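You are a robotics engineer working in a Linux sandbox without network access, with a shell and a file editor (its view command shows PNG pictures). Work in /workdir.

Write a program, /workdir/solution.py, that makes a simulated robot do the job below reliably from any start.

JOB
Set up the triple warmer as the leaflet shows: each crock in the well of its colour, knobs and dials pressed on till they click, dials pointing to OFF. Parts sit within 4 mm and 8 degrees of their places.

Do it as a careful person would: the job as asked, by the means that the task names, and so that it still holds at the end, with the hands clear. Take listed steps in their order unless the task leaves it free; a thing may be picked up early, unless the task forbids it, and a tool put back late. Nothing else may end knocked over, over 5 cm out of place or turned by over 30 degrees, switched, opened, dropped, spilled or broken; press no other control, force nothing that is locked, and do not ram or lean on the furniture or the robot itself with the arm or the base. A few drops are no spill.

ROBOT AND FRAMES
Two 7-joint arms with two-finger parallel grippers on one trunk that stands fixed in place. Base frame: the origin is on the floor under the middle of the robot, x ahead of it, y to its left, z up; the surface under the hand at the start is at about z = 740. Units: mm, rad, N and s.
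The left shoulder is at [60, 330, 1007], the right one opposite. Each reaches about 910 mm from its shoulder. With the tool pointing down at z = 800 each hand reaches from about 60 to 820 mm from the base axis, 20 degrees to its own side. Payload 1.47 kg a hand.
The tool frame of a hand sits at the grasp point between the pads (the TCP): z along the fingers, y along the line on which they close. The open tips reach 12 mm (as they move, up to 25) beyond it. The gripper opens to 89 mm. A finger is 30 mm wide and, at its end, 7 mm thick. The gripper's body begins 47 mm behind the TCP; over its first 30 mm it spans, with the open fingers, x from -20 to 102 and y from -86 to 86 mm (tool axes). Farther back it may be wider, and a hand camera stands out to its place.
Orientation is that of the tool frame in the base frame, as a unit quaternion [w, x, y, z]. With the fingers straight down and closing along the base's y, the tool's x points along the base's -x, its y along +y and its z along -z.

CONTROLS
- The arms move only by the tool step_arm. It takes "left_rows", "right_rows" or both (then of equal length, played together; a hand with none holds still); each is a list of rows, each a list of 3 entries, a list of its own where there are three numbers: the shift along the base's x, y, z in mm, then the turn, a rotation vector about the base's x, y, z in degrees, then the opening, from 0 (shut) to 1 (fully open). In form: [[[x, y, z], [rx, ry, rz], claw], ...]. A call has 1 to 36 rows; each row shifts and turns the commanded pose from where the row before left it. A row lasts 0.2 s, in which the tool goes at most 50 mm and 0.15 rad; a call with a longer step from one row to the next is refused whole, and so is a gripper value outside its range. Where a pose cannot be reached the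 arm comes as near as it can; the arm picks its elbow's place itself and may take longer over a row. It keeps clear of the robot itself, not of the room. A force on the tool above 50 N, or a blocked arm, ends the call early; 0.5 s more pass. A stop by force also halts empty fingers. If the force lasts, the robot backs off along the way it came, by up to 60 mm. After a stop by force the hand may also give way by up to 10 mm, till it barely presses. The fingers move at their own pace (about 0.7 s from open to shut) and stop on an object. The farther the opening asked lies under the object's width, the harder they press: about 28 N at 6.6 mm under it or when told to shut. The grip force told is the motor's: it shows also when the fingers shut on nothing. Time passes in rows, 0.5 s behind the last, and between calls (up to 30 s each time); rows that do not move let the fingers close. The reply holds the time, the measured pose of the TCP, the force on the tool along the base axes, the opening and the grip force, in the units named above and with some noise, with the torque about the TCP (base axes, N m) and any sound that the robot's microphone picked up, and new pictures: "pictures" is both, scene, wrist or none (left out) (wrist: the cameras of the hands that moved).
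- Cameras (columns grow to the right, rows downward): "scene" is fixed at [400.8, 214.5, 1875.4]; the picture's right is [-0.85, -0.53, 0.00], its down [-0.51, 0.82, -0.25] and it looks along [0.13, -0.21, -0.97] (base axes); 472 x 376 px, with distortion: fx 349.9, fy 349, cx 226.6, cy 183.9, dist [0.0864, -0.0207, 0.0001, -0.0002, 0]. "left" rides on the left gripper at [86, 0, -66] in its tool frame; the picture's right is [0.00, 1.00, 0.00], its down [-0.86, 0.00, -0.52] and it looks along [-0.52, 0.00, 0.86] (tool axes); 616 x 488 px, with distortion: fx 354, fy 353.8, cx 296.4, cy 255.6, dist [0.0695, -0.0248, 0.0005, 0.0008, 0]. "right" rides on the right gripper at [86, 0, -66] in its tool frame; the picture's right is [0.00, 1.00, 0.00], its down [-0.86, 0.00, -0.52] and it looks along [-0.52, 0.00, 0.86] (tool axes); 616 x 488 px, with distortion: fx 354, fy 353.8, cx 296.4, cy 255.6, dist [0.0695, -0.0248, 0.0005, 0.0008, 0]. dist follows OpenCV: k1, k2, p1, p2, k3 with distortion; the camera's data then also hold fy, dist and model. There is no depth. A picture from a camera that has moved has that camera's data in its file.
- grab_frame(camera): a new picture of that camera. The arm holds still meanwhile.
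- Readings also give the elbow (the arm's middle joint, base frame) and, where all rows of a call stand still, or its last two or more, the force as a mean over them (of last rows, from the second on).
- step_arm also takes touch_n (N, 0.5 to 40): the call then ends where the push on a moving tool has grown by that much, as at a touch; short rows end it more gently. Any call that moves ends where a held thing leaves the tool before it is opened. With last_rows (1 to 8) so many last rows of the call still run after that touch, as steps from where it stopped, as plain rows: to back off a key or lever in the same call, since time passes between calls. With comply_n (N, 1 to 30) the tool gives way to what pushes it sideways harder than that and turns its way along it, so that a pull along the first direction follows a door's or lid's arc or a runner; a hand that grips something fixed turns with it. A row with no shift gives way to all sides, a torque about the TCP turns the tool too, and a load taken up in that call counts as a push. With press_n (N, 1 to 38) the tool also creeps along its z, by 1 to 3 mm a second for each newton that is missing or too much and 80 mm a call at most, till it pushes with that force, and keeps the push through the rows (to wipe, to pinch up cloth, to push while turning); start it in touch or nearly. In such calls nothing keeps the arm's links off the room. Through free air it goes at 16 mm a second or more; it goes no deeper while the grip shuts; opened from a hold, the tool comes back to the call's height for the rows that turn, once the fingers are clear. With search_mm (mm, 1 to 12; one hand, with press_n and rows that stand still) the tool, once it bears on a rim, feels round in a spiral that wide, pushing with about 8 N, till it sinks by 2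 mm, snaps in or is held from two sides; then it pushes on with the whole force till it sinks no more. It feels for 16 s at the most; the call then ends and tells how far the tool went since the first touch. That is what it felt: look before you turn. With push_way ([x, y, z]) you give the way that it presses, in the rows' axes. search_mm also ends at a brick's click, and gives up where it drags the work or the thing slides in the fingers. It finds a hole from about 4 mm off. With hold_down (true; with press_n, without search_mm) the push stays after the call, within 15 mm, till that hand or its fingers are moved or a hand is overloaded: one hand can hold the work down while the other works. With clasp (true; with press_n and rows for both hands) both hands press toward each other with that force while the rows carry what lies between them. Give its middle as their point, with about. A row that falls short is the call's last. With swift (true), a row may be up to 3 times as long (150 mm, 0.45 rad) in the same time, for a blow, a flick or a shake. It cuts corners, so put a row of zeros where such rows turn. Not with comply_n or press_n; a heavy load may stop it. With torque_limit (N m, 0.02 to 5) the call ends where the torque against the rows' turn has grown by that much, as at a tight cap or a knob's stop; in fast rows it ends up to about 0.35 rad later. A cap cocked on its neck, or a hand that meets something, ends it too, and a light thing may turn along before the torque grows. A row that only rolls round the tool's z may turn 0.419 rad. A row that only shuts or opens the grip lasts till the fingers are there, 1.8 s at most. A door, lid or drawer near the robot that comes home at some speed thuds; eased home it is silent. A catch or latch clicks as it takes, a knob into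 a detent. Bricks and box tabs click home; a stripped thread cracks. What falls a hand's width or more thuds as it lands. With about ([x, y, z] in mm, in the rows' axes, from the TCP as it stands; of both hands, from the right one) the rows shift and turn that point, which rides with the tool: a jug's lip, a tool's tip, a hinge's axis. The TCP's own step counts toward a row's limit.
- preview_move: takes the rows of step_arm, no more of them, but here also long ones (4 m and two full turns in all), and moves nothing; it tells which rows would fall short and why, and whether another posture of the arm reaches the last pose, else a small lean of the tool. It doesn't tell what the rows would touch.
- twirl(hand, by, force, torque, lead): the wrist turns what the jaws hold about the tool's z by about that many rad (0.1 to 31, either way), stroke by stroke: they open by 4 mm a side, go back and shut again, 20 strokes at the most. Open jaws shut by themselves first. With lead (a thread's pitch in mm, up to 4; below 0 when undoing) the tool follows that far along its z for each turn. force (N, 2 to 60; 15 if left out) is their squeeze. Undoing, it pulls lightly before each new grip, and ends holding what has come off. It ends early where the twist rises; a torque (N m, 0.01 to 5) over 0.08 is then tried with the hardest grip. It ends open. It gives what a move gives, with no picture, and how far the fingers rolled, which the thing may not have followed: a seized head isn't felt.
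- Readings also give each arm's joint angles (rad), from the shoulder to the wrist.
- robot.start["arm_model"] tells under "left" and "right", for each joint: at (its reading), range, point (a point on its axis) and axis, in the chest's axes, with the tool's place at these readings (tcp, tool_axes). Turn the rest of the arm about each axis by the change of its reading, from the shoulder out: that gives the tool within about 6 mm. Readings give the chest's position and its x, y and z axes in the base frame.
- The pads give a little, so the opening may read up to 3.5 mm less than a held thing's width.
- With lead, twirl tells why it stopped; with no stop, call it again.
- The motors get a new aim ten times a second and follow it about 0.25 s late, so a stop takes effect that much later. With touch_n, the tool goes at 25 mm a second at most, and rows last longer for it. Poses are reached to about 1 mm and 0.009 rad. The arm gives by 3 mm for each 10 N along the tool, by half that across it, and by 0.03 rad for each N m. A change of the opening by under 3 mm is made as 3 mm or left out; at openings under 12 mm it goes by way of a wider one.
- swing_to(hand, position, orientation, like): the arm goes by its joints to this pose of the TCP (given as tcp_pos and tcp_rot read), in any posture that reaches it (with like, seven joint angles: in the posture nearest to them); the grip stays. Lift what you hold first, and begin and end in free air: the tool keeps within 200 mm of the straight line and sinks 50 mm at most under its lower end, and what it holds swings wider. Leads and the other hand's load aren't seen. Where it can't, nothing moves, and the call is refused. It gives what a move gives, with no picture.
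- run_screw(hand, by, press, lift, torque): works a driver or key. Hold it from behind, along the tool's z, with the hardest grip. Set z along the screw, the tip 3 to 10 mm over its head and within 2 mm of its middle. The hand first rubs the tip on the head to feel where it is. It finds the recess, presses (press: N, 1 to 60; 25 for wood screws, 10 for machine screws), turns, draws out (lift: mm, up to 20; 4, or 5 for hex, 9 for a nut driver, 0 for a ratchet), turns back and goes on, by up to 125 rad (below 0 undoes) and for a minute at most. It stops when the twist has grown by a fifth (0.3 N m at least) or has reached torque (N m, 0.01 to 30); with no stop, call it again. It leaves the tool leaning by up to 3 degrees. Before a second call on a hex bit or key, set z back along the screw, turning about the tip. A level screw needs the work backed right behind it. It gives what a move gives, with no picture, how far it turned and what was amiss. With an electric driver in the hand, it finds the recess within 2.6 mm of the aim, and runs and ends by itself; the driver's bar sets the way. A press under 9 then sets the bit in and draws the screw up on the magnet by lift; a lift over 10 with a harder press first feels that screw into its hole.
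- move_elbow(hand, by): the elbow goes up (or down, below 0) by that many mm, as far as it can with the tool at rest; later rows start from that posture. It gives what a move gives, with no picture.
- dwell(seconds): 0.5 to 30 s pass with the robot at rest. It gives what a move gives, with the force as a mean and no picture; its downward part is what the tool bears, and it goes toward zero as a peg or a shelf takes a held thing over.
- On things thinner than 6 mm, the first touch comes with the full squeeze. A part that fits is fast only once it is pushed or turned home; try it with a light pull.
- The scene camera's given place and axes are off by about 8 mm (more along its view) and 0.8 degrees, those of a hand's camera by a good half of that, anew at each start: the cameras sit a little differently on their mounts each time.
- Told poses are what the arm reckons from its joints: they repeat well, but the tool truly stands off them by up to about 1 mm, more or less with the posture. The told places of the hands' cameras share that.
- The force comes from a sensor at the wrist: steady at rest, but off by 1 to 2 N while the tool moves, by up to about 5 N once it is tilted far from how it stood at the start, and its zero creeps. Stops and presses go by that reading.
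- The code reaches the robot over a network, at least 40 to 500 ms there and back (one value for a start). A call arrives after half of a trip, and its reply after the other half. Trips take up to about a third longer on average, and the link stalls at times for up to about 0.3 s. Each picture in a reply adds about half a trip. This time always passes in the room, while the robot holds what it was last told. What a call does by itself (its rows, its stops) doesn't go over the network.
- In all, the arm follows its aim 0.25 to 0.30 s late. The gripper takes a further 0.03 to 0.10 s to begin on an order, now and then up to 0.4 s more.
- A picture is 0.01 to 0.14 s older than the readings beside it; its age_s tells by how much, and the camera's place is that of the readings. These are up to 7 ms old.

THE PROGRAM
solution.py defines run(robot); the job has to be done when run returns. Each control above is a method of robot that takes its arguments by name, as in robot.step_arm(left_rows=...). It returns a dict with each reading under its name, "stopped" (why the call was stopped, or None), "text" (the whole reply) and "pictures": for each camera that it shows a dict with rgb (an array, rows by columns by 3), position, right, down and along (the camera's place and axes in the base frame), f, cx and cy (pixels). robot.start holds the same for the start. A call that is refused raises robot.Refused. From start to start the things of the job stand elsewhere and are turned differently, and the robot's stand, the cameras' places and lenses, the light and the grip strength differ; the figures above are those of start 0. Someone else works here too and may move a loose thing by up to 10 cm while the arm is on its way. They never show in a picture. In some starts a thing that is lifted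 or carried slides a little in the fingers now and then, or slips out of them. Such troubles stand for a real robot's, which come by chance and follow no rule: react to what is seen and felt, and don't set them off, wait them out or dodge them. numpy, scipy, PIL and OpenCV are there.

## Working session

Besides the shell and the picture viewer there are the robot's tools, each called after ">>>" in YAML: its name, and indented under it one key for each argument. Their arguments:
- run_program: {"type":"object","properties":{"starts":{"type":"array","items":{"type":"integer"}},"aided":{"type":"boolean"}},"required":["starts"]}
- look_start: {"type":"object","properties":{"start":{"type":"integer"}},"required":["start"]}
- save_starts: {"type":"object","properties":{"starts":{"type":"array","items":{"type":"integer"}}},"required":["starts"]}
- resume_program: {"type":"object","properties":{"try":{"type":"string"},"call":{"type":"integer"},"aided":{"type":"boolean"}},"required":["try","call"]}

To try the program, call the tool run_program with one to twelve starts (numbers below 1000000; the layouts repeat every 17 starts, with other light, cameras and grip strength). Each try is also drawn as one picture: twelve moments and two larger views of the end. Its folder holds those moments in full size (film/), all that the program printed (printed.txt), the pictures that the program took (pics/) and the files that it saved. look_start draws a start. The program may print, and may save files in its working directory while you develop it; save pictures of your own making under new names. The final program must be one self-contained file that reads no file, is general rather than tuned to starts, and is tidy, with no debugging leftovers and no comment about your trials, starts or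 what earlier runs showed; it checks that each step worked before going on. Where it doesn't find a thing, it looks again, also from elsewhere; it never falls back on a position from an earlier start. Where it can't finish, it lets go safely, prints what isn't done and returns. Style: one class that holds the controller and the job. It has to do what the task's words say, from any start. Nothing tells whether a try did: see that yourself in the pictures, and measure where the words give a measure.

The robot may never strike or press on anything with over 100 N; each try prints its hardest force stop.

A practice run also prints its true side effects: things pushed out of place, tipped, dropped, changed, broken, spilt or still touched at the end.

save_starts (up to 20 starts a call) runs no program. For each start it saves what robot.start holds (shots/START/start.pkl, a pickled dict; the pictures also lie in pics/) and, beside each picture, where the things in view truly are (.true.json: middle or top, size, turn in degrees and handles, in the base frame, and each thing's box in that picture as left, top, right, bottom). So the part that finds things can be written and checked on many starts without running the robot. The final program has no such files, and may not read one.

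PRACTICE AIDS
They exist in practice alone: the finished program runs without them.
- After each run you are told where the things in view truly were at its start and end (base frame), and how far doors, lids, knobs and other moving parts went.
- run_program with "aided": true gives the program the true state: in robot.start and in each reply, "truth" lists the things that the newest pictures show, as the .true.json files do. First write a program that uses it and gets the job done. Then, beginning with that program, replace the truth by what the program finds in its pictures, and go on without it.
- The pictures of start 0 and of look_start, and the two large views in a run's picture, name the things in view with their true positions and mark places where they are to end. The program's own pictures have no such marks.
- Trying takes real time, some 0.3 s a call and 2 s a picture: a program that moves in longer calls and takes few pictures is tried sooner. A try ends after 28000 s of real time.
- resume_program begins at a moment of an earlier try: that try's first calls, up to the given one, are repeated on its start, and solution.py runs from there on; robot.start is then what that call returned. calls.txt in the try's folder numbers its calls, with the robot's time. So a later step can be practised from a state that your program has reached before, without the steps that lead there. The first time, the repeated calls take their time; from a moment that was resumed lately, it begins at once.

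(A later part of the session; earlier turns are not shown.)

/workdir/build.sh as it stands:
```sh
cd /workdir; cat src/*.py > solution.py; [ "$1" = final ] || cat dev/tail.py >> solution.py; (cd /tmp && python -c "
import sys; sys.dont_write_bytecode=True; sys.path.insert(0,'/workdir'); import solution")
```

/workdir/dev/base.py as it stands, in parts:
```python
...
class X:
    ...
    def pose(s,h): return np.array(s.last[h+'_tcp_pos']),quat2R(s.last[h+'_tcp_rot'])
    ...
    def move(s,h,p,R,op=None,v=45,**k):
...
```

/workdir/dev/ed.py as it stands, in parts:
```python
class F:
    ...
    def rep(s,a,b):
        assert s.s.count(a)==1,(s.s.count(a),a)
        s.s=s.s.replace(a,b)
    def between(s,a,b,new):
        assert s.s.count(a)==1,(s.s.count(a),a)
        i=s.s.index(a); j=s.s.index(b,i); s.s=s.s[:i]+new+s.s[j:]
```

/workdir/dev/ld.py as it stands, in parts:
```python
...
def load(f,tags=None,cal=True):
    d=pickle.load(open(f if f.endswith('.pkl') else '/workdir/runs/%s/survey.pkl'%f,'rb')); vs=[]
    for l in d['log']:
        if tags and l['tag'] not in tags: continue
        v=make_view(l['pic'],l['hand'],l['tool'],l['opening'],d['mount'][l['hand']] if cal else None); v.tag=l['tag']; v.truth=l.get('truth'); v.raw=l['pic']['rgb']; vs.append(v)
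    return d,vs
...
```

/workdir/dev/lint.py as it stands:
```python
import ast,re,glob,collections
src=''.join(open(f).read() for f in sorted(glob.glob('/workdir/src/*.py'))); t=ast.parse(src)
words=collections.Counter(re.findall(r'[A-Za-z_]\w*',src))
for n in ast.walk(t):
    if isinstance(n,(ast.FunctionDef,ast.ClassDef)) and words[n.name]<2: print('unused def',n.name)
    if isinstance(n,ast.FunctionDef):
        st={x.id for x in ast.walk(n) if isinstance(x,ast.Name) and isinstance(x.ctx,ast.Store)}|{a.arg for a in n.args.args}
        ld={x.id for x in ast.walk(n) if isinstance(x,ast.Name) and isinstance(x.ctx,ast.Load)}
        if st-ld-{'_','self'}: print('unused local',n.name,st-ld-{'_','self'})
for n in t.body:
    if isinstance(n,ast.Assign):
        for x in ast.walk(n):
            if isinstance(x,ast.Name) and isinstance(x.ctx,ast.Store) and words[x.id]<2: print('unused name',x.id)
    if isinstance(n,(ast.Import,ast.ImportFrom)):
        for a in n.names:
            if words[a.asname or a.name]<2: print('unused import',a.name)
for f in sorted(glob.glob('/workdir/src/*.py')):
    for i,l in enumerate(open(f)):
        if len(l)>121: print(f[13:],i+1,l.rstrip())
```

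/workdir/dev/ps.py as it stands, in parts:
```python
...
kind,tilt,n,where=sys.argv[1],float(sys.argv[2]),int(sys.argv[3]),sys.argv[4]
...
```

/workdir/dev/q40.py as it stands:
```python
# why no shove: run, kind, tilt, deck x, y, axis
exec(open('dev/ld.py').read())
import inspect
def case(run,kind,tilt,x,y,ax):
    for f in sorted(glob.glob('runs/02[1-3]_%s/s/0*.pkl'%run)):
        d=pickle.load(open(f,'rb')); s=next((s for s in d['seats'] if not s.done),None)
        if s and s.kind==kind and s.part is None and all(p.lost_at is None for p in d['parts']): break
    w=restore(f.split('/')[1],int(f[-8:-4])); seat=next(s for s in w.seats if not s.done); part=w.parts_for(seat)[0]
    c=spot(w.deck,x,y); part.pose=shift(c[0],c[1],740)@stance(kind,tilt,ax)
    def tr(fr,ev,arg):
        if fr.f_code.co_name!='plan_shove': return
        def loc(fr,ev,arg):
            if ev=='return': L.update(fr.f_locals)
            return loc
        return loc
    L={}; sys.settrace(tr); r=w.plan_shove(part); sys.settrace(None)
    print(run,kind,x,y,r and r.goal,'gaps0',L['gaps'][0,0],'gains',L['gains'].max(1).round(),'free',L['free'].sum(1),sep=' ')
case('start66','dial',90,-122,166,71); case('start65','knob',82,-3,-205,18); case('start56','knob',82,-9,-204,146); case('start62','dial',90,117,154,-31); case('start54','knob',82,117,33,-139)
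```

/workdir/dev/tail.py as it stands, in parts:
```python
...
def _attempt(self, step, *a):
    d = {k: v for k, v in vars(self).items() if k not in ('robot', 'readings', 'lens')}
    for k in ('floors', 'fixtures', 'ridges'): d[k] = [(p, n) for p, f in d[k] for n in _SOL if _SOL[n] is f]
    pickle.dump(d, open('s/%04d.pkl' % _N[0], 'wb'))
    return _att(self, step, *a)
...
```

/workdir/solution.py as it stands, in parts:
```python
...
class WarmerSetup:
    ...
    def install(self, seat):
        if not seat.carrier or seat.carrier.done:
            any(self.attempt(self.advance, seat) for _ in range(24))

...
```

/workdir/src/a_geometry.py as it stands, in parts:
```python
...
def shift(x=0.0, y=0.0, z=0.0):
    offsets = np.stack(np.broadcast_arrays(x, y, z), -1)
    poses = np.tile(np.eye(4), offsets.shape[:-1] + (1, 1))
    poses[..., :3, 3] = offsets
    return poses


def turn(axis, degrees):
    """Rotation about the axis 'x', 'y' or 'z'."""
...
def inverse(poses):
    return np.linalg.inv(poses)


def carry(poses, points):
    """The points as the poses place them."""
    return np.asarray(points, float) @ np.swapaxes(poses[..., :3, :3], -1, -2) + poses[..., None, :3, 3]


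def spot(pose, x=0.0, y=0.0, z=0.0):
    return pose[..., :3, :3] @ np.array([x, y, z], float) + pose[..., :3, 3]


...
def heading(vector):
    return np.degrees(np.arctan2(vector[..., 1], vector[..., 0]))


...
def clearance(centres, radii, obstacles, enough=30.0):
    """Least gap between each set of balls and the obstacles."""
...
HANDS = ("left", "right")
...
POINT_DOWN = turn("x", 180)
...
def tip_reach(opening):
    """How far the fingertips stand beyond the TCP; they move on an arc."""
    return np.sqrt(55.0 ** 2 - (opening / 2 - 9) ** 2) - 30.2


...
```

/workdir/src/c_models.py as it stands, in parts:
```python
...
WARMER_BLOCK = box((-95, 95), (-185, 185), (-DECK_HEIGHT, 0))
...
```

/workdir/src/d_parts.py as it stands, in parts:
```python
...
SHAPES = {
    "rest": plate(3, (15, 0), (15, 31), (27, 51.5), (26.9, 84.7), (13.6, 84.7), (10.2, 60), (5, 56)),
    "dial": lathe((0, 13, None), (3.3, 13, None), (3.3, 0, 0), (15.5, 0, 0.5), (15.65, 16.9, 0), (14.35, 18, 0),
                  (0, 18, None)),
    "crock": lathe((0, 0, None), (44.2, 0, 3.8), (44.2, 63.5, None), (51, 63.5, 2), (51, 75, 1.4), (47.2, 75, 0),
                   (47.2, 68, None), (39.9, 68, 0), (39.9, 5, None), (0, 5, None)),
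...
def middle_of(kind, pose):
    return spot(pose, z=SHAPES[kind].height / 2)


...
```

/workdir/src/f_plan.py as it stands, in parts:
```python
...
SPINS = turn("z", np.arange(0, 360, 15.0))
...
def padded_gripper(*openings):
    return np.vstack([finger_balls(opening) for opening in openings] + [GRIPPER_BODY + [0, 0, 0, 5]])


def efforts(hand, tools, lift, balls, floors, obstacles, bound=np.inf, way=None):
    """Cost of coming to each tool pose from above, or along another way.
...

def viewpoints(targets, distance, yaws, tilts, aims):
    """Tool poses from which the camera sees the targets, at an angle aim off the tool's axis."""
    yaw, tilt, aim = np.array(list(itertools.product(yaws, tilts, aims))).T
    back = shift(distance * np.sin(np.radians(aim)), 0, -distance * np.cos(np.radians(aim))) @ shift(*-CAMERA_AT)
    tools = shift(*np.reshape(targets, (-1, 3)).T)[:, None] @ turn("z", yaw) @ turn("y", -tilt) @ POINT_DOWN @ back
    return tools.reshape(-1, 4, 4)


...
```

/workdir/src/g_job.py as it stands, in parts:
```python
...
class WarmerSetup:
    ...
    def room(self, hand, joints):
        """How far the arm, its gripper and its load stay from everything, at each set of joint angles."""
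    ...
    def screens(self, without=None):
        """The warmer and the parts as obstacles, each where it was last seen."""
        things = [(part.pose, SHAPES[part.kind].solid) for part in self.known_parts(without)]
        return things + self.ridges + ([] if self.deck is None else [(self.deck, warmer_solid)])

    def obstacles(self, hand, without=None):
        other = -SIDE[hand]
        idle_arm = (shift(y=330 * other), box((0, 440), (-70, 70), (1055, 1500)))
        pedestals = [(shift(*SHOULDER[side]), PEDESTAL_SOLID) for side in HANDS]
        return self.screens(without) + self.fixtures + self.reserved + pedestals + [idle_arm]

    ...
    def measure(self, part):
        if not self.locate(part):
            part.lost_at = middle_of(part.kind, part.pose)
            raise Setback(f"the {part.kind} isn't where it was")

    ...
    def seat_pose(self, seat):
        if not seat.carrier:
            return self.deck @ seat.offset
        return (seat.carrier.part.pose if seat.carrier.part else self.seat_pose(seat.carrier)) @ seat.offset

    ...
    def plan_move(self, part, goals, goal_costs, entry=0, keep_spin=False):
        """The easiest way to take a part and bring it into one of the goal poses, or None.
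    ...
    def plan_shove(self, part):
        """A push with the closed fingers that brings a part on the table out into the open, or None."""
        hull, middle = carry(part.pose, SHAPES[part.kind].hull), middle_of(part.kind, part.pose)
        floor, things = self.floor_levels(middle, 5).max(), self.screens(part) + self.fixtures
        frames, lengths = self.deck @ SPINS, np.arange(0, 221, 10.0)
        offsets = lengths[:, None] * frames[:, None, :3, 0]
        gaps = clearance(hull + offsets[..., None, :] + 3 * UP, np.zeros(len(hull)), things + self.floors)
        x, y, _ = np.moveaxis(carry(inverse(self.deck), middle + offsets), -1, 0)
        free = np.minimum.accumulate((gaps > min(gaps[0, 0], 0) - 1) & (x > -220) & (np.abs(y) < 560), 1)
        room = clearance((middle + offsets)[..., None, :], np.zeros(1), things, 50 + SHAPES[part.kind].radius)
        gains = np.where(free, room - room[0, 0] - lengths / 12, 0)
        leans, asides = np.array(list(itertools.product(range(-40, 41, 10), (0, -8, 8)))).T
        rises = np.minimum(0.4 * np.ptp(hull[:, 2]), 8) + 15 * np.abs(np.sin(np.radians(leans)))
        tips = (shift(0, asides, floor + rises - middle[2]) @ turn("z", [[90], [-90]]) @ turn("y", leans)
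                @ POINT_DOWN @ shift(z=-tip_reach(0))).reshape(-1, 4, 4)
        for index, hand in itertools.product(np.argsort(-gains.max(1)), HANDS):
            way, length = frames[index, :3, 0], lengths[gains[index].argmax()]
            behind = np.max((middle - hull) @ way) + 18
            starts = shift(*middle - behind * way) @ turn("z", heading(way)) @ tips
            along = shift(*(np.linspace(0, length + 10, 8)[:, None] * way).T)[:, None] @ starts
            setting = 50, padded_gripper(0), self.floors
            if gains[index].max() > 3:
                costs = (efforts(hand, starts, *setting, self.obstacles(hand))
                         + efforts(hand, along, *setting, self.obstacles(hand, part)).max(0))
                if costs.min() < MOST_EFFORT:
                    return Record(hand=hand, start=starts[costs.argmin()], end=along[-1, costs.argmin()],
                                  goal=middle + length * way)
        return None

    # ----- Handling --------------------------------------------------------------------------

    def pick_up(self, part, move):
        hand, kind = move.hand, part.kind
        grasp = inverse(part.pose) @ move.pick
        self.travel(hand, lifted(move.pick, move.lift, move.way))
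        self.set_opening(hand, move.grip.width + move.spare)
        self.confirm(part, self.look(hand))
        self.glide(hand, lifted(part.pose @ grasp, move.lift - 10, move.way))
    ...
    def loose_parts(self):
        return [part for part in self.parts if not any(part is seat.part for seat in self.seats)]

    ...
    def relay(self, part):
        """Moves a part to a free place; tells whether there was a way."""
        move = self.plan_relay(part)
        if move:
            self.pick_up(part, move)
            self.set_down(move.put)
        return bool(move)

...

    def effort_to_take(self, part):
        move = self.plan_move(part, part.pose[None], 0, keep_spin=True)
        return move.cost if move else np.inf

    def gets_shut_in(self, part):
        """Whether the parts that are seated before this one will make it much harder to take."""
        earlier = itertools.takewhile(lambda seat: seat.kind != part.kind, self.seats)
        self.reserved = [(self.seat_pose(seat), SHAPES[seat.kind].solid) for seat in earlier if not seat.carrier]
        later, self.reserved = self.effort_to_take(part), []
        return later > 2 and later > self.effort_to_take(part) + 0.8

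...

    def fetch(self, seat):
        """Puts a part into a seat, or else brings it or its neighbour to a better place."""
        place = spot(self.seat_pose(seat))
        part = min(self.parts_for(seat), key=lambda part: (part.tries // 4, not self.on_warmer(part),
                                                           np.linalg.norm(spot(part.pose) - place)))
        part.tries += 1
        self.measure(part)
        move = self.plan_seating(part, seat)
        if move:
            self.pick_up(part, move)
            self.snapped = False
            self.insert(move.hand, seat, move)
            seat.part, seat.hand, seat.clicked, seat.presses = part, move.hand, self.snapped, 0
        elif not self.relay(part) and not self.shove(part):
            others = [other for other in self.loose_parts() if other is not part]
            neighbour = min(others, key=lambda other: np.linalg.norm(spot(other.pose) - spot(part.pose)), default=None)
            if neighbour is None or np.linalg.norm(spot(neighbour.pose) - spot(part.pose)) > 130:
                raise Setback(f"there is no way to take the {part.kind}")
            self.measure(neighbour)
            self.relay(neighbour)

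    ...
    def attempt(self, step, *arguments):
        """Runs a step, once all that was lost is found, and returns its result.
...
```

```bash
cd /workdir && cat > dev/e1.py <<'EOF'
exec(open('/workdir/dev/ed.py').read())
with F('src/g_job.py') as f:
    f.between('        leans, asides = np.array(list(itertools.product(range(-40, 41, 10), (0, -8, 8)))).T', '    # ----- Handling', '''        tips = shift(z=floor + min(0.4 * np.ptp(hull[:, 2]), 8) - middle[2]) @ pushing_tools()
        setting = 50, padded_gripper(0), self.floors
        for index, hand in itertools.product(np.argsort(-gains.max(1))[:12], HANDS):
            way = frames[index, :3, 0]
            starts = shift(*middle - (np.max((middle - hull) @ way) + 8) * way) @ turn("z", heading(way)) @ tips
            costs = efforts(hand, starts, *setting, self.obstacles(hand))
            rows = np.argsort(costs)[:20]
            along = shift(*((lengths + 8)[:, None] * way).T)[:, None] @ starts[rows]
            onward = np.maximum.accumulate(efforts(hand, along, *setting, self.obstacles(hand, part)))
            worth = np.where(gains[index, :, None] > 3, gains[index, :, None] - costs[rows] - onward, -np.inf)
            if np.isfinite(worth.max()):
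                end, row = np.unravel_index(worth.argmax(), worth.shape)
                return Record(hand=hand, start=starts[rows[row]], end=along[end, row], goal=middle + lengths[end] * way)
        return None

''')
    f.between('    def effort_to_take(self, part):', '    def fetch(self, seat):', '''    def effort_to_take(self, part, later=False):
        """How hard a part is to take: now, or later when the parts that come before it are seated."""
        earlier = itertools.takewhile(lambda seat: later and seat.kind != part.kind, self.seats)
        self.reserved = [(self.seat_pose(seat), SHAPES[seat.kind].solid) for seat in earlier if not seat.carrier]
        move, self.reserved = self.plan_move(part, part.pose[None], 0, keep_spin=True), []
        return move.cost if move else np.inf

    def fetch_out(self, part):
        """Moves a part into the open if the warmer's parts would shut it in."""
        near = WARMER_BLOCK(spot(inverse(self.deck), *middle_of(part.kind, part.pose))) < 75
        if part.lost_at is None and near and self.effort_to_take(part, later=True) > 1.5:
            self.measure(part)
            if self.effort_to_take(part, later=True) >= max(self.effort_to_take(part) + 0.8, 2):
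                self.relay(part)
        return True

''')
with F('src/f_plan.py') as f:
    f.rep('''def viewpoints(''', '''def pushing_tools():
    """Tool poses whose closed fingers push the origin along x, with their flat or their edge, upright or leaning."""
    yaw, lean, aside = np.array(list(itertools.product(range(0, 360, 90), range(-40, 41, 10), (0, -0.6, 0.6)))).T
    along, across = np.where(yaw % 180, [[7], [15]], [[15], [7]])
    rise = across * np.abs(np.sin(np.radians(lean)))
    return shift(-along, aside * across, rise) @ turn("x", lean) @ turn("z", yaw) @ POINT_DOWN @ shift(z=-tip_reach(0))


def viewpoints(''')
with F('dev/tail.py') as f:
    f.rep('gets_shut_in', 'effort_to_take')
EOF
python dev/e1.py; cat dev/ed.py; sh build.sh; python dev/lint.py; sed -i "s/,'gaps0'.*sep=' ')/)/" dev/q40.py; OMP_NUM_THREADS=1 timeout 300 python dev/q40.py
```

```text
class F:
    def __init__(s,f): s.f='/workdir/'+f; s.s=open(s.f).read()
    def __enter__(s): return s
    def __exit__(s,t,*a):
        if t is None: open(s.f,'w').write(s.s)
    def rep(s,a,b):
        assert s.s.count(a)==1,(s.s.count(a),a)
        s.s=s.s.replace(a,b)
    def between(s,a,b,new):
        assert s.s.count(a)==1,(s.s.count(a),a)
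        i=s.s.index(a); j=s.s.index(b,i); s.s=s.s[:i]+new+s.s[j:]
unused local deck_outline {'eye'}
unused def __init__
start66 dial -122 166 None
start65 knob -3 -205 None
start56 knob -9 -204 [ 746.55 -111.69  754.24]
start62 dial 117 154 None
start54 knob 117 33 None
```

```bash
cd /workdir && cat > dev/q41.py <<'EOF'
exec(open('dev/q40.py').read().split("case('start66'")[0].replace("    print(run,kind,x,y,r and r.goal)","    return w,part,L,r"))
for a in (('start66','dial',90,-122,166,71),('start65','knob',82,-3,-205,18),('start62','dial',90,117,154,-31),('start54','knob',82,117,33,-139)):
    w,part,L,r=case(*a); g=L['gains']; print(a,r,'gains',g.max(1).round(), 'floor',L['floor'],'mid',L['middle'])
    print(' floors',[(spot(inverse(w.deck),*spot(p)).round()) for p,s in w.floors[1:]],'parts',[(q.kind,spot(inverse(w.deck),*spot(q.pose)).round()) for q in w.parts if q is not part and np.linalg.norm(spot(q.pose)-L['middle'])<130])
    for index in np.argsort(-g.max(1))[:3]:
        way=L['frames'][index,:3,0]; middle,hull=L['middle'],L['hull']
        starts = shift(*middle - (np.max((middle - hull) @ way) + 8) * way) @ turn("z", heading(way)) @ L['tips']
        b=padded_gripper(0)
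        gs=[clearance(carry(starts,b[:,:3]),b[:,3],o) for o in (w.floors,[(w.deck,warmer_solid)],w.screens(part),w.fixtures,w.screens())]
        print('  dir',index*15,'best gaps floors/warmer/screens/fixt/all',[round(x.max(),1) for x in gs],'joint',round(np.min(gs,0).max(),1),[efforts(h,starts,50,b,w.floors,w.obstacles(h)).min() for h in HANDS])
EOF
OMP_NUM_THREADS=1 timeout 300 python dev/q41.py
```

```text
('start66', 'dial', 90, -122, 166, 71) None gains [ 0.  0.  0.  0.  0.  0.  0.  7. 13. 26. 21. 30.  9.  0.  0.  0.  0.  0.  0.  0.  0.  0.  0.  0.] floor 740.0 mid [448.69 111.82 755.65]
 floors [array([-50., 333., -59.]), array([ -87., -332.,  -59.]), array([-179.,   -8.,  -59.])] parts [('crock', array([-71., 269., -59.]))]
  dir 165 best gaps floors/warmer/screens/fixt/all [np.float64(8.0), np.float64(-16.3), np.float64(-16.3), np.float64(30.0), np.float64(-16.3)] joint -16.3 [np.float64(inf), np.float64(inf)]
  dir 135 best gaps floors/warmer/screens/fixt/all [np.float64(8.0), np.float64(-2.6), np.float64(-2.6), np.float64(30.0), np.float64(-2.6)] joint -2.6 [np.float64(inf), np.float64(inf)]
  dir 150 best gaps floors/warmer/screens/fixt/all [np.float64(8.0), np.float64(-11.1), np.float64(-11.1), np.float64(30.0), np.float64(-11.1)] joint -11.1 [np.float64(inf), np.float64(inf)]
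('start65', 'knob', 82, -3, -205, 18) None gains [ 0.  0.  0.  0.  0.  0.  0.  0.  0.  0.  0.  0. 26.  4.  0.  0.  0.  0.  0.  0.  0.  0.  0.  0.] floor 740.0 mid [ 652.76 -163.49  754.16]
 floors [array([-73., 327., -58.]), array([ -47., -340.,  -57.]), array([-171.,    0.,  -57.])] parts [('crock', array([  14., -120.,  -46.])), ('lid', array([  14., -120.,   22.])), ('rest', array([  81., -121.,  -20.])), ('dial', array([ -69., -119.,    0.]))]
  dir 180 best gaps floors/warmer/screens/fixt/all [np.float64(8.0), np.float64(18.8), np.float64(18.8), np.float64(30.0), np.float64(9.5)] joint 0.8 [np.float64(inf), np.float64(inf)]
  dir 195 best gaps floors/warmer/screens/fixt/all [np.float64(8.0), np.float64(7.9), np.float64(7.9), np.float64(30.0), np.float64(7.9)] joint 2.8 [np.float64(inf), np.float64(3.621661117591429)]
  dir 0 best gaps floors/warmer/screens/fixt/all [np.float64(8.0), np.float64(18.8), np.float64(18.8), np.float64(30.0), np.float64(10.8)] joint 7.3 [np.float64(inf), np.float64(1.1591662430488634)]
('start62', 'dial', 90, 117, 154, -31) None gains [0. 0. 0. 0. 0. 0. 0. 0. 9. 6. 7. 8. 9. 9. 0. 0. 0. 0. 0. 0. 0. 0. 0. 0.] floor 740.0 mid [723.18 197.59 755.65]
 floors [array([-75., 332., -59.]), array([ -52., -335.,  -59.]), array([-171.,   -0.,  -59.])] parts [('rest', array([ 81., 120., -20.])), ('dial', array([133., 157., -68.]))]
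  dir 120 best gaps floors/warmer/screens/fixt/all [np.float64(8.0), np.float64(30.0), np.float64(5.8), np.float64(30.0), np.float64(5.8)] joint 5.8 [np.float64(inf), np.float64(inf)]
  dir 180 best gaps floors/warmer/screens/fixt/all [np.float64(8.0), np.float64(30.0), np.float64(-1.5), np.float64(30.0), np.float64(-1.5)] joint -1.5 [np.float64(inf), np.float64(inf)]
  dir 195 best gaps floors/warmer/screens/fixt/all [np.float64(8.0), np.float64(30.0), np.float64(-1.0), np.float64(30.0), np.float64(-1.0)] joint -1.0 [np.float64(inf), np.float64(inf)]
('start54', 'knob', 82, 117, 33, -139) None gains [28. 26. 23. 25. 21. 15.  0.  0.  0.  0.  0.  0.  0.  0.  0.  0.  0.  0.  0. 29. 33. 31. 30. 26.] floor 740.0 mid [620.31 -74.43 754.16]
 floors [array([-46., 337., -58.]), array([ -48., -328.,  -58.]), array([-187.,   -6.,  -58.])] parts [('crock', array([ 14.,   0., -45.])), ('rest', array([ 81., 120., -20.])), ('rest', array([ 81.,  -0., -20.]))]
  dir 300 best gaps floors/warmer/screens/fixt/all [np.float64(8.0), np.float64(2.1), np.float64(2.1), np.float64(30.0), np.float64(2.1)] joint -1.3 [np.float64(inf), np.float64(inf)]
  dir 315 best gaps floors/warmer/screens/fixt/all [np.float64(8.0), np.float64(-6.3), np.float64(-6.3), np.float64(30.0), np.float64(-6.3)] joint -6.3 [np.float64(inf), np.float64(inf)]
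  dir 330 best gaps floors/warmer/screens/fixt/all [np.float64(8.0), np.float64(-14.2), np.float64(-18.7), np.float64(30.0), np.float64(-18.7)] joint -18.7 [np.float64(inf), np.float64(inf)]
```

```bash
cd /workdir && cat > dev/e1.py <<'EOF'
exec(open('/workdir/dev/ed.py').read())
with F('src/g_job.py') as f:
    f.rep("frames, lengths = self.deck @ SPINS, np.arange(0, 221, 10.0)","frames, lengths = self.deck @ turn(\"z\", np.arange(0, 360, 7.5)), np.arange(0, 221, 10.0)")
    f.rep("gains = np.where(free, room - room[0, 0] - lengths / 12, 0)","gains = np.where(free & (lengths > 15), room - room[0, 0] - lengths / 25, -np.inf)")
    f.rep("np.argsort(-gains.max(1))[:12], HANDS","np.argsort(-gains.max(1))[:np.sum(gains.max(1) > -3)], HANDS")
    f.rep("worth = np.where(gains[index, :, None] > 3, gains[index, :, None] - costs[rows] - onward, -np.inf)\n            if np.isfinite(worth.max()):","worth = gains[index, :, None] - (costs[rows] + onward) / 4\n            if worth.max() > -5:")
    f.rep("(np.max((middle - hull) @ way) + 8) * way)","(np.max((middle - hull) @ way) + 10) * way)")
    f.rep("((lengths + 8)[:, None] * way)","((lengths + 10)[:, None] * way)")
EOF
python dev/e1.py; sh build.sh; OMP_NUM_THREADS=1 timeout 300 python dev/q40.py; (NEAR=1 V=1 OMP_NUM_THREADS=1 timeout 500 python dev/ps.py dial 90 14 table 1 > /tmp/a.txt &  NEAR=1 V=1 OMP_NUM_THREADS=1 timeout 500 python -u dev/ps.py knob 82 14 table 1 > /tmp/b.txt; wait); cat /tmp/a.txt /tmp/b.txt | cut -c1-200
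```

```text
start66 dial -122 166 None
start65 knob -3 -205 [ 504.09 -183.45  754.14]
start56 knob -9 -204 [ 746.55 -111.69  754.24]
start62 dial 117 154 None
start54 knob 117 33 [620.42 -94.43 754.16]
start59 deck(-111 145) ax-76 [l c4.8 w18 tl5>9](505 367 767 t90) [l c4.0 w31 tl40>37](451 -163 753 t11) SEAT l c0.9 w31 tl0>0 13s
start61 deck(24 197) ax93 [l c8.7 w31 tl0>0](485 433 767 t90) [l c3.3 w31 tl0>0](572 439 767 t90) [l c5.5 w31 tl19>58](505 -353 753 t12) SEAT r c1.0 w31 tl0>0 18s
start57 deck(-40 208) ax-71 [l c1.5 w31 tl9>9](553 284 767 t90) [l c4.2 w31 tl19>58](608 394 753 t11) SEAT l c0.9 w31 tl0>0 13s
start72 deck(27 203) ax54 {shove -19 0}{shove -169 0}[l c1.9 w31 tl9>9](485 422 767 t90) [l c4.5 w31 tl19>58](480 352 753 t11) SEAT l c1.1 w31 tl0>0 27s
start34 deck(7 204) ax-152 [l c4.7 w18 tl14>0](504 222 767 t90) [r c4.3 w31 tl50>28](454 -639 743 t11) SEAT r c1.0 w31 tl0>0 14s
start59 deck(-108 143) ax177 [r c3.8 w31 tl0>0](501 -305 767 t90) [r c4.0 w31 tl19>58](530 -407 743 t11) SEAT r c2.1 w31 tl9>10 13s
start59 deck(-114 60) ax-127 {shove 0 -19}{shove -4 -219}[r c2.2 w31 tl0>0](590 -235 767 t90) [r c4.0 w31 tl19>58](630 -186 753 t11) SEAT r c1.0 w31 tl0>0 37s
start62 deck(-107 139) ax-3 [l c2.8 w31 tl0>0](531 314 767 t90) [l c4.1 w31 tl19>57](452 -295 753 t11) SEAT r c1.1 w31 tl0>0 15s
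start66 deck(-105 70) ax178 [r c2.4 w31 tl0>0](499 -446 767 t90) [r c4.1 w31 tl19>58](554 -412 753 t11) SEAT r c0.9 w31 tl0>0 10s
start57 deck(-112 150) ax-81 [l c3.7 w18 tl0>0](539 273 767 t90) [l c4.1 w31 tl19>58](466 196 743 t11) SEAT r c1.1 w31 tl0>0 13s
start71 deck(-119 -24) ax-14 [l c2.1 w31 tl0>0](444 238 767 t90) [r c4.6 w31 tl19>58](547 -630 743 t12) SEAT r c0.9 w31 tl0>0 14s
start65 deck(-111 15) ax-18 {shove -2 19}[r c3.3 w31 tl0>0](496 -291 767 t90) [r c4.8 w31 tl19>58](540 -337 753 t12) SEAT r c2.0 w31 tl9>10 23s
start29 deck(116 190) ax171 STUCK 9s
start61 deck(103 212) ax-77 [l c6.9 w31 tl42>40](504 -347 767 t90) [r c4.0 w31 tl19>58](484 -477 743 t11) SEAT r c1.1 w31 tl0>0 11s
dial 90.0 table moves [1 0 0 9 2 2]
start55 deck(-116 -103) ax90 [l c3.5 w27 tl12>20](506 419 765 t85) [l c2.4 w30 tl32>37](482 491 752 t11) SEAT l c0.2 w30 tl9>9 12s
start58 deck(-66 -207) ax-141 [r c6.7 w30 tl52>30](513 -403 749 t0) SEAT r c0.2 w30 tl9>10 4s
start54 deck(126 68) ax-60 [l c4.5 w30 tl16>5](481 202 765 t85) [r c2.2 w30 tl32>37](490 -467 752 t11) SEAT r c0.1 w30 tl9>9 13s
start29 deck(25 -205) ax-79 [r c3.2 w30 tl41>39](510 -338 750 t0) SEAT r c0.5 w30 tl9>9 3s
start31 deck(119 -159) ax102 STUCK 9s
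start78 deck(116 -141) ax27 STUCK 11s
start29 deck(86 -199) ax-89 STUCK 10s
start74 deck(118 -167) ax54 STUCK 10s
start48 deck(116 -163) ax-137 STUCK 10s
start73 deck(-10 -201) ax-161 {shove -199 0}[l c3.9 w30 tl32>37](491 469 752 t11) SEAT l c0.1 w30 tl9>9 13s
start36 deck(43 -209) ax-118 {shove 99 13}[r c2.1 w30 tl41>39](490 -457 749 t0) SEAT r c0.1 w30 tl9>9 14s
start69 deck(126 -112) ax98 {shove 14 14}[l c6.0 w30 tl34>37](511 291 752 t11) SEAT l c0.1 w30 tl9>9 15s
start81 deck(-105 -212) ax-114 [r c4.0 w30 tl32>37](511 -306 752 t11) SEAT r c0.1 w30 tl9>9 4s
start66 deck(-97 -202) ax-3 [l c4.5 w27 tl16>5](508 226 765 t85) [r c2.3 w30 tl52>30](494 -453 749 t0) SEAT r c0.1 w30 tl9>9 15s
knob 82.0 table moves [5 0 3 6]
```

```bash
cd /workdir; cat dev/res.sh; python dev/lint.py; ls runs/023_start59/s | tr '\n' ' '; grep -n "locate dial\|find_again\|plan_relay" runs/023_start59/log.txt | cut -c1-170 | sed -n 1,40p
```

```text
# sh dev/res.sh 018_start6 CALL [extra.py] : build a solution that resumes from the state saved at that call
cd /workdir; sh build.sh; python - "$1" "$2" <<'P'
import sys,pickle,glob
f=glob.glob('/workdir/runs/%s*/s/%04d.pkl'%(sys.argv[1],int(sys.argv[2])))[0]
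open('/workdir/solution.py','a').write('\n_STATE = %r\n'%pickle.dumps((int(sys.argv[2]),pickle.load(open(f,'rb'))),2))
P
[ -z "$3" ] || cat $3 >> solution.py
unused local deck_outline {'eye'}
unused def __init__
0000.pkl 0061.pkl 0083.pkl 0084.pkl 0105.pkl 0106.pkl 0127.pkl 0128.pkl 0142.pkl 0184.pkl 0190.pkl 0212.pkl 0242.pkl 0253.pkl 0260.pkl 0282.pkl 0292.pkl 0293.pkl 0299.pkl 0305.pkl 0311.pkl 0317.pkl 0323.pkl 0329.pkl 0351.pkl 0352.pkl 0377.pkl 0378.pkl 0399.pkl 0400.pkl 0414.pkl 0453.pkl 0454.pkl 0477.pkl 0478.pkl 0491.pkl 0496.pkl 0532.pkl 0533.pkl 0555.pkl 0566.pkl 0567.pkl 0590.pkl 0601.pkl 0602.pkl 0623.pkl 0632.pkl 0633.pkl 0656.pkl 0657.pkl 55:230 #134 locate dial<385.6 307.5 740.5 t0.3 h42> -> True  cpu0.7
61:271 #158 locate dial<499.6 189.8 740.7 t0.1 h96> -> True  cpu1.3
62:271 #158 find_again dial<499.6 189.8 740.7 t0.1 h96> ->   cpu10.8
63:279 #163 locate dial<499.5 190.1 740.6 t0.2 h96> -> True  cpu0.9
78:328 #190 locate dial<499.9 189.6 781.9 t0.4 h96> -> False  cpu1.1
80:356 #206 locate dial<495.2 195.4 756.3 t91.4 h62> -> True  cpu1.5
81:356 #206 find_again dial<495.2 195.4 756.3 t91.4 h62> ->   cpu10.6
82:363 #212 locate dial<506.5 182.3 756.2 t90.3 h-70> -> True  cpu0.9
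84:363 #212 plan_relay dial<506.5 182.3 756.2 t90.3 h-70> ->   cpu11.0
85:381 #217 locate dial<573.4 477.3 750.4 t0.1 h-84> -> True  cpu0.6
114:443 #265 locate dial<517.6 588.1 740.9 t0.2 h88> -> True  cpu0.6
135:488 #299 locate dial<495.4 195.6 756.5 t91.5 h137> -> True  cpu0.9
137:488 #299 plan_relay dial<495.4 195.6 756.5 t91.5 h137> ->   cpu11.6
138:507 #305 locate dial<495.3 195.5 756.3 t91.4 h142> -> True  cpu0.9
140:507 #305 plan_relay dial<495.3 195.5 756.3 t91.4 h142> ->   cpu11.5
141:525 #311 locate dial<495.2 195.6 756.3 t91.5 h122> -> True  cpu0.9
143:525 #311 plan_relay dial<495.2 195.6 756.3 t91.5 h122> ->   cpu11.8
144:544 #317 locate dial<495.1 195.4 756.5 t91.7 h134> -> True  cpu0.9
146:544 #317 plan_relay dial<495.1 195.4 756.5 t91.7 h134> ->   cpu10.8
147:562 #323 locate dial<495.3 195.5 756.4 t91.4 h149> -> True  cpu1.0
149:562 #323 plan_relay dial<495.3 195.5 756.4 t91.4 h149> ->   cpu11.1
150:579 #329 locate dial<495.4 195.6 756.2 t91.6 h148> -> True  cpu0.9
152:579 #329 plan_relay dial<495.4 195.6 756.2 t91.6 h148> ->   cpu10.4
196:761 #431 find_again lid<468.0 -184.6 749.3 t0.0 h0> ->   cpu12.6
228:881 #512 find_again lid<478.1 -402.6 739.3 t0.0 h-0> ->   cpu11.6
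```

```bash
cd /workdir && cat > dev/x_dials.py <<'EOF'
def _hook(w):
    for p in w.parts: p.tries = 0
    w.seats_run = [s for s in w.seats if s.kind in ('rest', 'dial')]
    for s in w.seats_run: w.install(s)
    print([s.name for s in w.seats_run if not s.done])
EOF
sh dev/res.sh 023_start59 293 dev/x_dials.py; tail -c 400 solution.py
```

```text
x00\x00\x00\x00\xc3\xb0?r\xc6\x02\x00\x00h\x0c\x86r\xc7\x02\x00\x00Rr\xc8\x02\x00\x00tr\xc9\x02\x00\x00bX\x04\x00\x00\x00leafr\xca\x02\x00\x00\x86r\xcb\x02\x00\x00eu\x86r\xcc\x02\x00\x00.'
def _hook(w):
    for p in w.parts: p.tries = 0
    w.seats_run = [s for s in w.seats if s.kind in ('rest', 'dial')]
    for s in w.seats_run: w.install(s)
    print([s.name for s in w.seats_run if not s.done])
```

>>> resume_program:
  try: "023_start59"
  call: 293
  aided: true

```text
start 59: the program crashed; ended at 487 s after 2 calls; force stops 0; side effects: none; picture: runs/027_start59/film.png
truly, at the start (base frame, mm): triple warmer middle [625.0, 96.0, 780.0], turned -84.0 degrees; small red crock middle [565.0, 380.0, 787.0], turned -91.0 degrees; small lid middle [526.0, -362.0, 763.0], turned -60.0 degrees; lid rest middle [438.0, 208.0, 792.0], turned -90.0 degrees; small cream crock middle [696.0, 498.0, 787.0], turned -100.0 degrees; small lid middle [470.0, -186.0, 764.0], turned -142.0 degrees; lid rest middle [438.0, 123.0, 792.0], turned -90.0 degrees; small green crock middle [412.0, 477.0, 787.0], turned -125.0 degrees; small lid middle [726.0, -332.0, 762.0], turned -145.0 degrees; lid rest middle [438.0, 38.0, 792.0], turned -90.0 degrees; spoon cup middle [376.0, 110.0, 771.0], turned 124.0 degrees; lid knob middle [734.0, -191.0, 753.0], turned 29.0 degrees; grey dial middle [574.0,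 476.0, 759.0], turned 96.0 degrees; lid knob middle [367.0, -129.0, 753.0], turned 165.0 degrees; grey dial middle [386.0, 307.0, 749.0], turned -138.0 degrees; lid knob middle [621.0, -389.0, 753.0], turned 105.0 degrees
truly, at the end (base frame, mm): triple warmer middle [625.0, 96.0, 780.0], turned -84.0 degrees; small red crock middle [565.0, 380.0, 787.0], turned -91.0 degrees; small lid middle [526.0, -362.0, 763.0], turned -60.0 degrees; small cream crock middle [696.0, 498.0, 787.0], turned -100.0 degrees; small lid middle [470.0, -186.0, 764.0], turned -142.0 degrees; lid rest middle [706.0, 105.0, 830.0], turned -84.0 degrees; small green crock middle [412.0, 477.0, 787.0], turned -125.0 degrees; small lid middle [726.0, -332.0, 762.0], turned -145.0 degrees; lid rest middle [720.0, -14.0, 830.0], turned -83.0 degrees; spoon cup middle [376.0, 110.0, 771.0], turned 124.0 degrees; lid knob middle [734.0, -191.0, 753.0], turned 29.0 degrees; grey dial middle [570.0, -31.0, 817.0], turned -82.0 degrees; lid knob middle [367.0, -129.0, 753.0], turned 165.0 degrees; grey dial middle [503.0, 180.0, 749.0], turned -81.0 degrees; lid knob middle [621.0, -389.0, 753.0], turned 105.0 degrees; grey dial middle [557.0, 89.0, 817.0], turned -84.0 degrees
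Traceback (most recent call last):
  File "solution.py", line 2153, in run
    try: _hook(_resumed(robot) if _STATE else WarmerSetup(robot))
         ~~~~~^^^^^^^^^^^^^^^^^^^^^^^^^^^^^^^^^^^^^^^^^^^^^^^^^^^
  File "solution.py", line 2161, in _hook
    for s in w.seats_run: w.install(s)
                          ~~~~~~~~~^^^
  File "solution.py", line 2149, in <lambda>
    inst = w.install; w.install = lambda seat: seat.done or inst(seat)
                                                            ~~~~^^^^^^
  File "solution.py", line 2047, in install
    any(self.attempt(self.advance, seat) for _ in range(24))
    ~~~^^^^^^^^^^^^^^^^^^^^^^^^^^^^^^^^^^^^^^^^^^^^^^^^^^^^^
  File "solution.py", line 2047, in <genexpr>
    any(self.attempt(self.advance, seat) for _ in range(24))
        ~~~~~~~~~~~~^^^^^^^^^^^^^^^^^^^^
  File "solution.py", line 2137, in _attempt
    pickle.dump(d, open('s/%04d.pkl' % _N[0], 'wb'))
    ~~~~~~~~~~~^^^^^^^^^^^^^^^^^^^^^^^^^^^^^^^^^^^^^
AttributeError: Can't get local object '_resumed.<locals>.<lambda>'
```

```bash
cd /workdir && python - <<'EOF'
exec(open('/workdir/dev/ed.py').read())
with F('dev/tail.py') as f:
    f.rep("if k not in ('robot', 'readings', 'lens')}","if k not in ('robot', 'readings', 'lens', 'seats_run') and not callable(v)}")
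EOF
python - <<'EOF'
import pickle,glob
for f in sorted(glob.glob('/workdir/runs/023_start59/v/*.pkl'))[45:110:3]:
    d=pickle.load(open(f,'rb')); print(f[-7:],d['call'],[(t['centre'],t['tilt']) for t in d['truth'] if 'dial' in t['name'] and abs(t['centre'][1]-190)<40])
EOF
sh dev/res.sh 023_start59 293 dev/x_dials.py
```

```text
045.pkl 137 []
048.pkl 148 [([500.0, 189.0, 749.0], 0)]
051.pkl 154 [([500.0, 189.0, 749.0], 0)]
054.pkl 160 [([500.0, 189.0, 749.0], 0)]
057.pkl 179 [([500.0, 190.0, 809.0], 1)]
060.pkl 192 [([501.0, 188.0, 756.0], 90)]
063.pkl 198 [([501.0, 188.0, 756.0], 90)]
066.pkl 204 [([501.0, 188.0, 756.0], 90)]
069.pkl 210 [([501.0, 188.0, 756.0], 90)]
072.pkl 217 [([501.0, 188.0, 756.0], 90)]
075.pkl 229 [([501.0, 188.0, 756.0], 90)]
078.pkl 243 [([501.0, 188.0, 756.0], 90)]
081.pkl 256 [([501.0, 188.0, 756.0], 90)]
084.pkl 262 [([501.0, 188.0, 756.0], 90)]
087.pkl 275 [([501.0, 188.0, 756.0], 90)]
090.pkl 286 [([501.0, 188.0, 756.0], 90)]
093.pkl 297 [([501.0, 188.0, 756.0], 90)]
096.pkl 303 [([501.0, 188.0, 756.0], 90)]
099.pkl 309 [([501.0, 188.0, 756.0], 90)]
102.pkl 315 [([501.0, 188.0, 756.0], 90)]
105.pkl 321 [([501.0, 188.0, 756.0], 90)]
108.pkl 327 [([501.0, 188.0, 756.0], 90)]
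```

```bash
cd /workdir && cat > dev/x_dials.py <<'EOF'
def _hook(w):
    for p in w.parts: p.tries = 0
    part = next(p for p in w.loose_parts() if p.kind == 'dial')
    w.attempt(w.measure, part); w.attempt(w.measure, part)
    print('shove', w.attempt(w.shove, part), part.lost_at)
    w.seats_run = [s for s in w.seats if s.kind in ('rest', 'dial')]
    for s in w.seats_run: w.install(s)
    print([s.name for s in w.seats_run if not s.done])
EOF
sh dev/res.sh 023_start59 293 dev/x_dials.py
```

```text
(no output)
```

>>> resume_program:
  try: "023_start59"
  call: 293
  aided: true

```text
start 59: the program ran to its end; ended at 614 s after 74 calls; force stops 0; side effects: none; picture: runs/028_start59/film.png
truly, at the start (base frame, mm): triple warmer middle [625.0, 96.0, 780.0], turned -84.0 degrees; small red crock middle [565.0, 380.0, 787.0], turned -91.0 degrees; small lid middle [526.0, -362.0, 763.0], turned -60.0 degrees; lid rest middle [438.0, 208.0, 792.0], turned -90.0 degrees; small cream crock middle [696.0, 498.0, 787.0], turned -100.0 degrees; small lid middle [470.0, -186.0, 764.0], turned -142.0 degrees; lid rest middle [438.0, 123.0, 792.0], turned -90.0 degrees; small green crock middle [412.0, 477.0, 787.0], turned -125.0 degrees; small lid middle [726.0, -332.0, 762.0], turned -145.0 degrees; lid rest middle [438.0, 38.0, 792.0], turned -90.0 degrees; spoon cup middle [376.0, 110.0, 771.0], turned 124.0 degrees; lid knob middle [734.0, -191.0, 753.0], turned 29.0 degrees; grey dial middle [574.0, 476.0, 759.0], turned 96.0 degrees; lid knob middle [367.0, -129.0, 753.0], turned 165.0 degrees; grey dial middle [386.0, 307.0, 749.0], turned -138.0 degrees; lid knob middle [621.0, -389.0, 753.0], turned 105.0 degrees
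truly, at the end (base frame, mm): triple warmer middle [626.0, 96.0, 780.0], turned -84.0 degrees; small red crock middle [565.0, 380.0, 787.0], turned -91.0 degrees; small lid middle [526.0, -362.0, 763.0], turned -60.0 degrees; lid rest middle [693.0, 225.0, 830.0], turned -83.0 degrees; small cream crock middle [696.0, 498.0, 787.0], turned -100.0 degrees; small lid middle [470.0, -186.0, 764.0], turned -142.0 degrees; lid rest middle [706.0, 105.0, 830.0], turned -84.0 degrees; small green crock middle [412.0, 477.0, 787.0], turned -125.0 degrees; small lid middle [726.0, -332.0, 762.0], turned -145.0 degrees; lid rest middle [720.0, -14.0, 830.0], turned -83.0 degrees; spoon cup middle [376.0, 110.0, 771.0], turned 124.0 degrees; lid knob middle [734.0, -191.0, 753.0], turned 29.0 degrees; grey dial middle [570.0, -31.0, 817.0], turned -82.0 degrees; lid knob middle [367.0, -129.0, 753.0], turned 165.0 degrees; grey dial middle [544.0, 208.0, 817.0], turned -83.0 degrees; lid knob middle [621.0, -389.0, 753.0], turned 105.0 degrees
shove True [497.3 200.2 749.9]
[]
```

```bash
cd /workdir && cut -c1-220 runs/028_start59/log.txt | head -24
```

```text
496 #301 locate dial<502.7 181.1 740.5 t0.1 h99> -> True  cpu1.0
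501 #305 locate dial<502.4 181.1 740.6 t0.2 h99> -> True  cpu0.6
501 #305 plan_shove dial<502.4 181.1 740.6 t0.2 h99> -> push(right <500.2 139.0 772.2 t160.0 h104> <492.9 168.1 772.2 t160.0 h104>)  cpu0.3
510 #309 confirm dial<502.8 180.4 740.5 t0.3 h99> view7 ->   cpu0.0
516 #312 shove dial<502.8 180.4 740.5 t0.3 h99> -> True  cpu0.6
533 #323 comb dial [view8 view9 view10 view11 view12] [497.3 200.2 749.9] -> [dial<498.7 202.3 740.8 t5.7 h155> s0.74]  cpu9.0
549 #329 locate dial<498.0 202.0 741.0 t0.2 h93> -> True  cpu1.6
549 #329 find_again dial<498.0 202.0 741.0 t0.2 h93> ->   cpu11.4
555 #333 locate dial<497.9 202.1 740.7 t0.2 h93> -> True  cpu0.7
555 #333 plan_seating dial<497.9 202.1 740.7 t0.2 h93> red dial -> move(right c6.9 lean50 w31 sp14 pick<486.9 200.8 770.2 t130.1 h6> put<531.5 207.1 837.1 t130.0 h10>)  cpu0.8
566 #338 confirm dial<496.9 201.4 740.6 t0.2 h93> view18 ->   cpu0.0
573 #342 pick_up dial<496.9 201.4 740.6 t0.2 h93> move(right c6.9 lean50 w31 sp14 pick<486.9 200.8 770.2 t130.1 h6> put<531.5 207.1 837.1 t130.0 h10>) ->   cpu0.4
583 #347 see_load view19 ->  held [-16.4   1.1 -28.4] lean 54.0 roll -0.1 spin 88.7 cpu0.3
583 #347 track_deck view19 ->  <625.1 96.9 806.9 t0.0 h6> 6.42 cpu0.0
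586 #349 see_load view20 ->  held [-18.1   1.1 -29.3] lean 56.8 roll -0.1 spin 87.3 cpu0.0
586 #349 track_deck view20 ->  <625.7 96.5 806.7 t0.0 h6> 6.41 cpu0.0
   #352 step_arm {'touch_n': 4} <530.2 204.4 838.4 t123.3 h11> F [ 0.4 -2.3 -1.7] op 30.7 stopped in row 8 (right hand): the force on the tool changed 
593 #355 track_deck view21 ->  <625.6 96.6 807.2 t0.0 h6> 6.38 cpu0.0
   sits_in [view21] True [-0.3 -0.1  0.   0.  -0.  -0. ] 0.63
593 #355 check_seated red dial -> True  cpu0.1
604 #360 track_deck view22 ->  <625.5 96.3 806.8 t0.0 h6> 6.40 cpu0.0
   #362 step_arm {'touch_n': 3} <548.2 213.1 854.3 t163.9 h52> F [-0.3 -0.4 -0.2] op 0.0 stopped in row 5 (right hand): the force on the tool changed 
   #363 step_arm {'press_n': 12, 'comply_n': 2} <548.3 213.6 854.2 t163.3 h52> F [-0.7 -0.6 10.1] op 0.0  
   #364 step_arm {'press_n': 20, 'comply_n': 2} <548.7 213.7 853.7 t163.7 h51> F [-2.5 -2.9 19.2] op 0.0  
```

```bash
cd /workdir && sh build.sh && python dev/lint.py && rm -rf runs/01[0-8]_* && df -h /workdir | tail -1
```

```text
unused local deck_outline {'eye'}
unused def __init__
/dev/vda        252G  6.6G   75G   9% /
```

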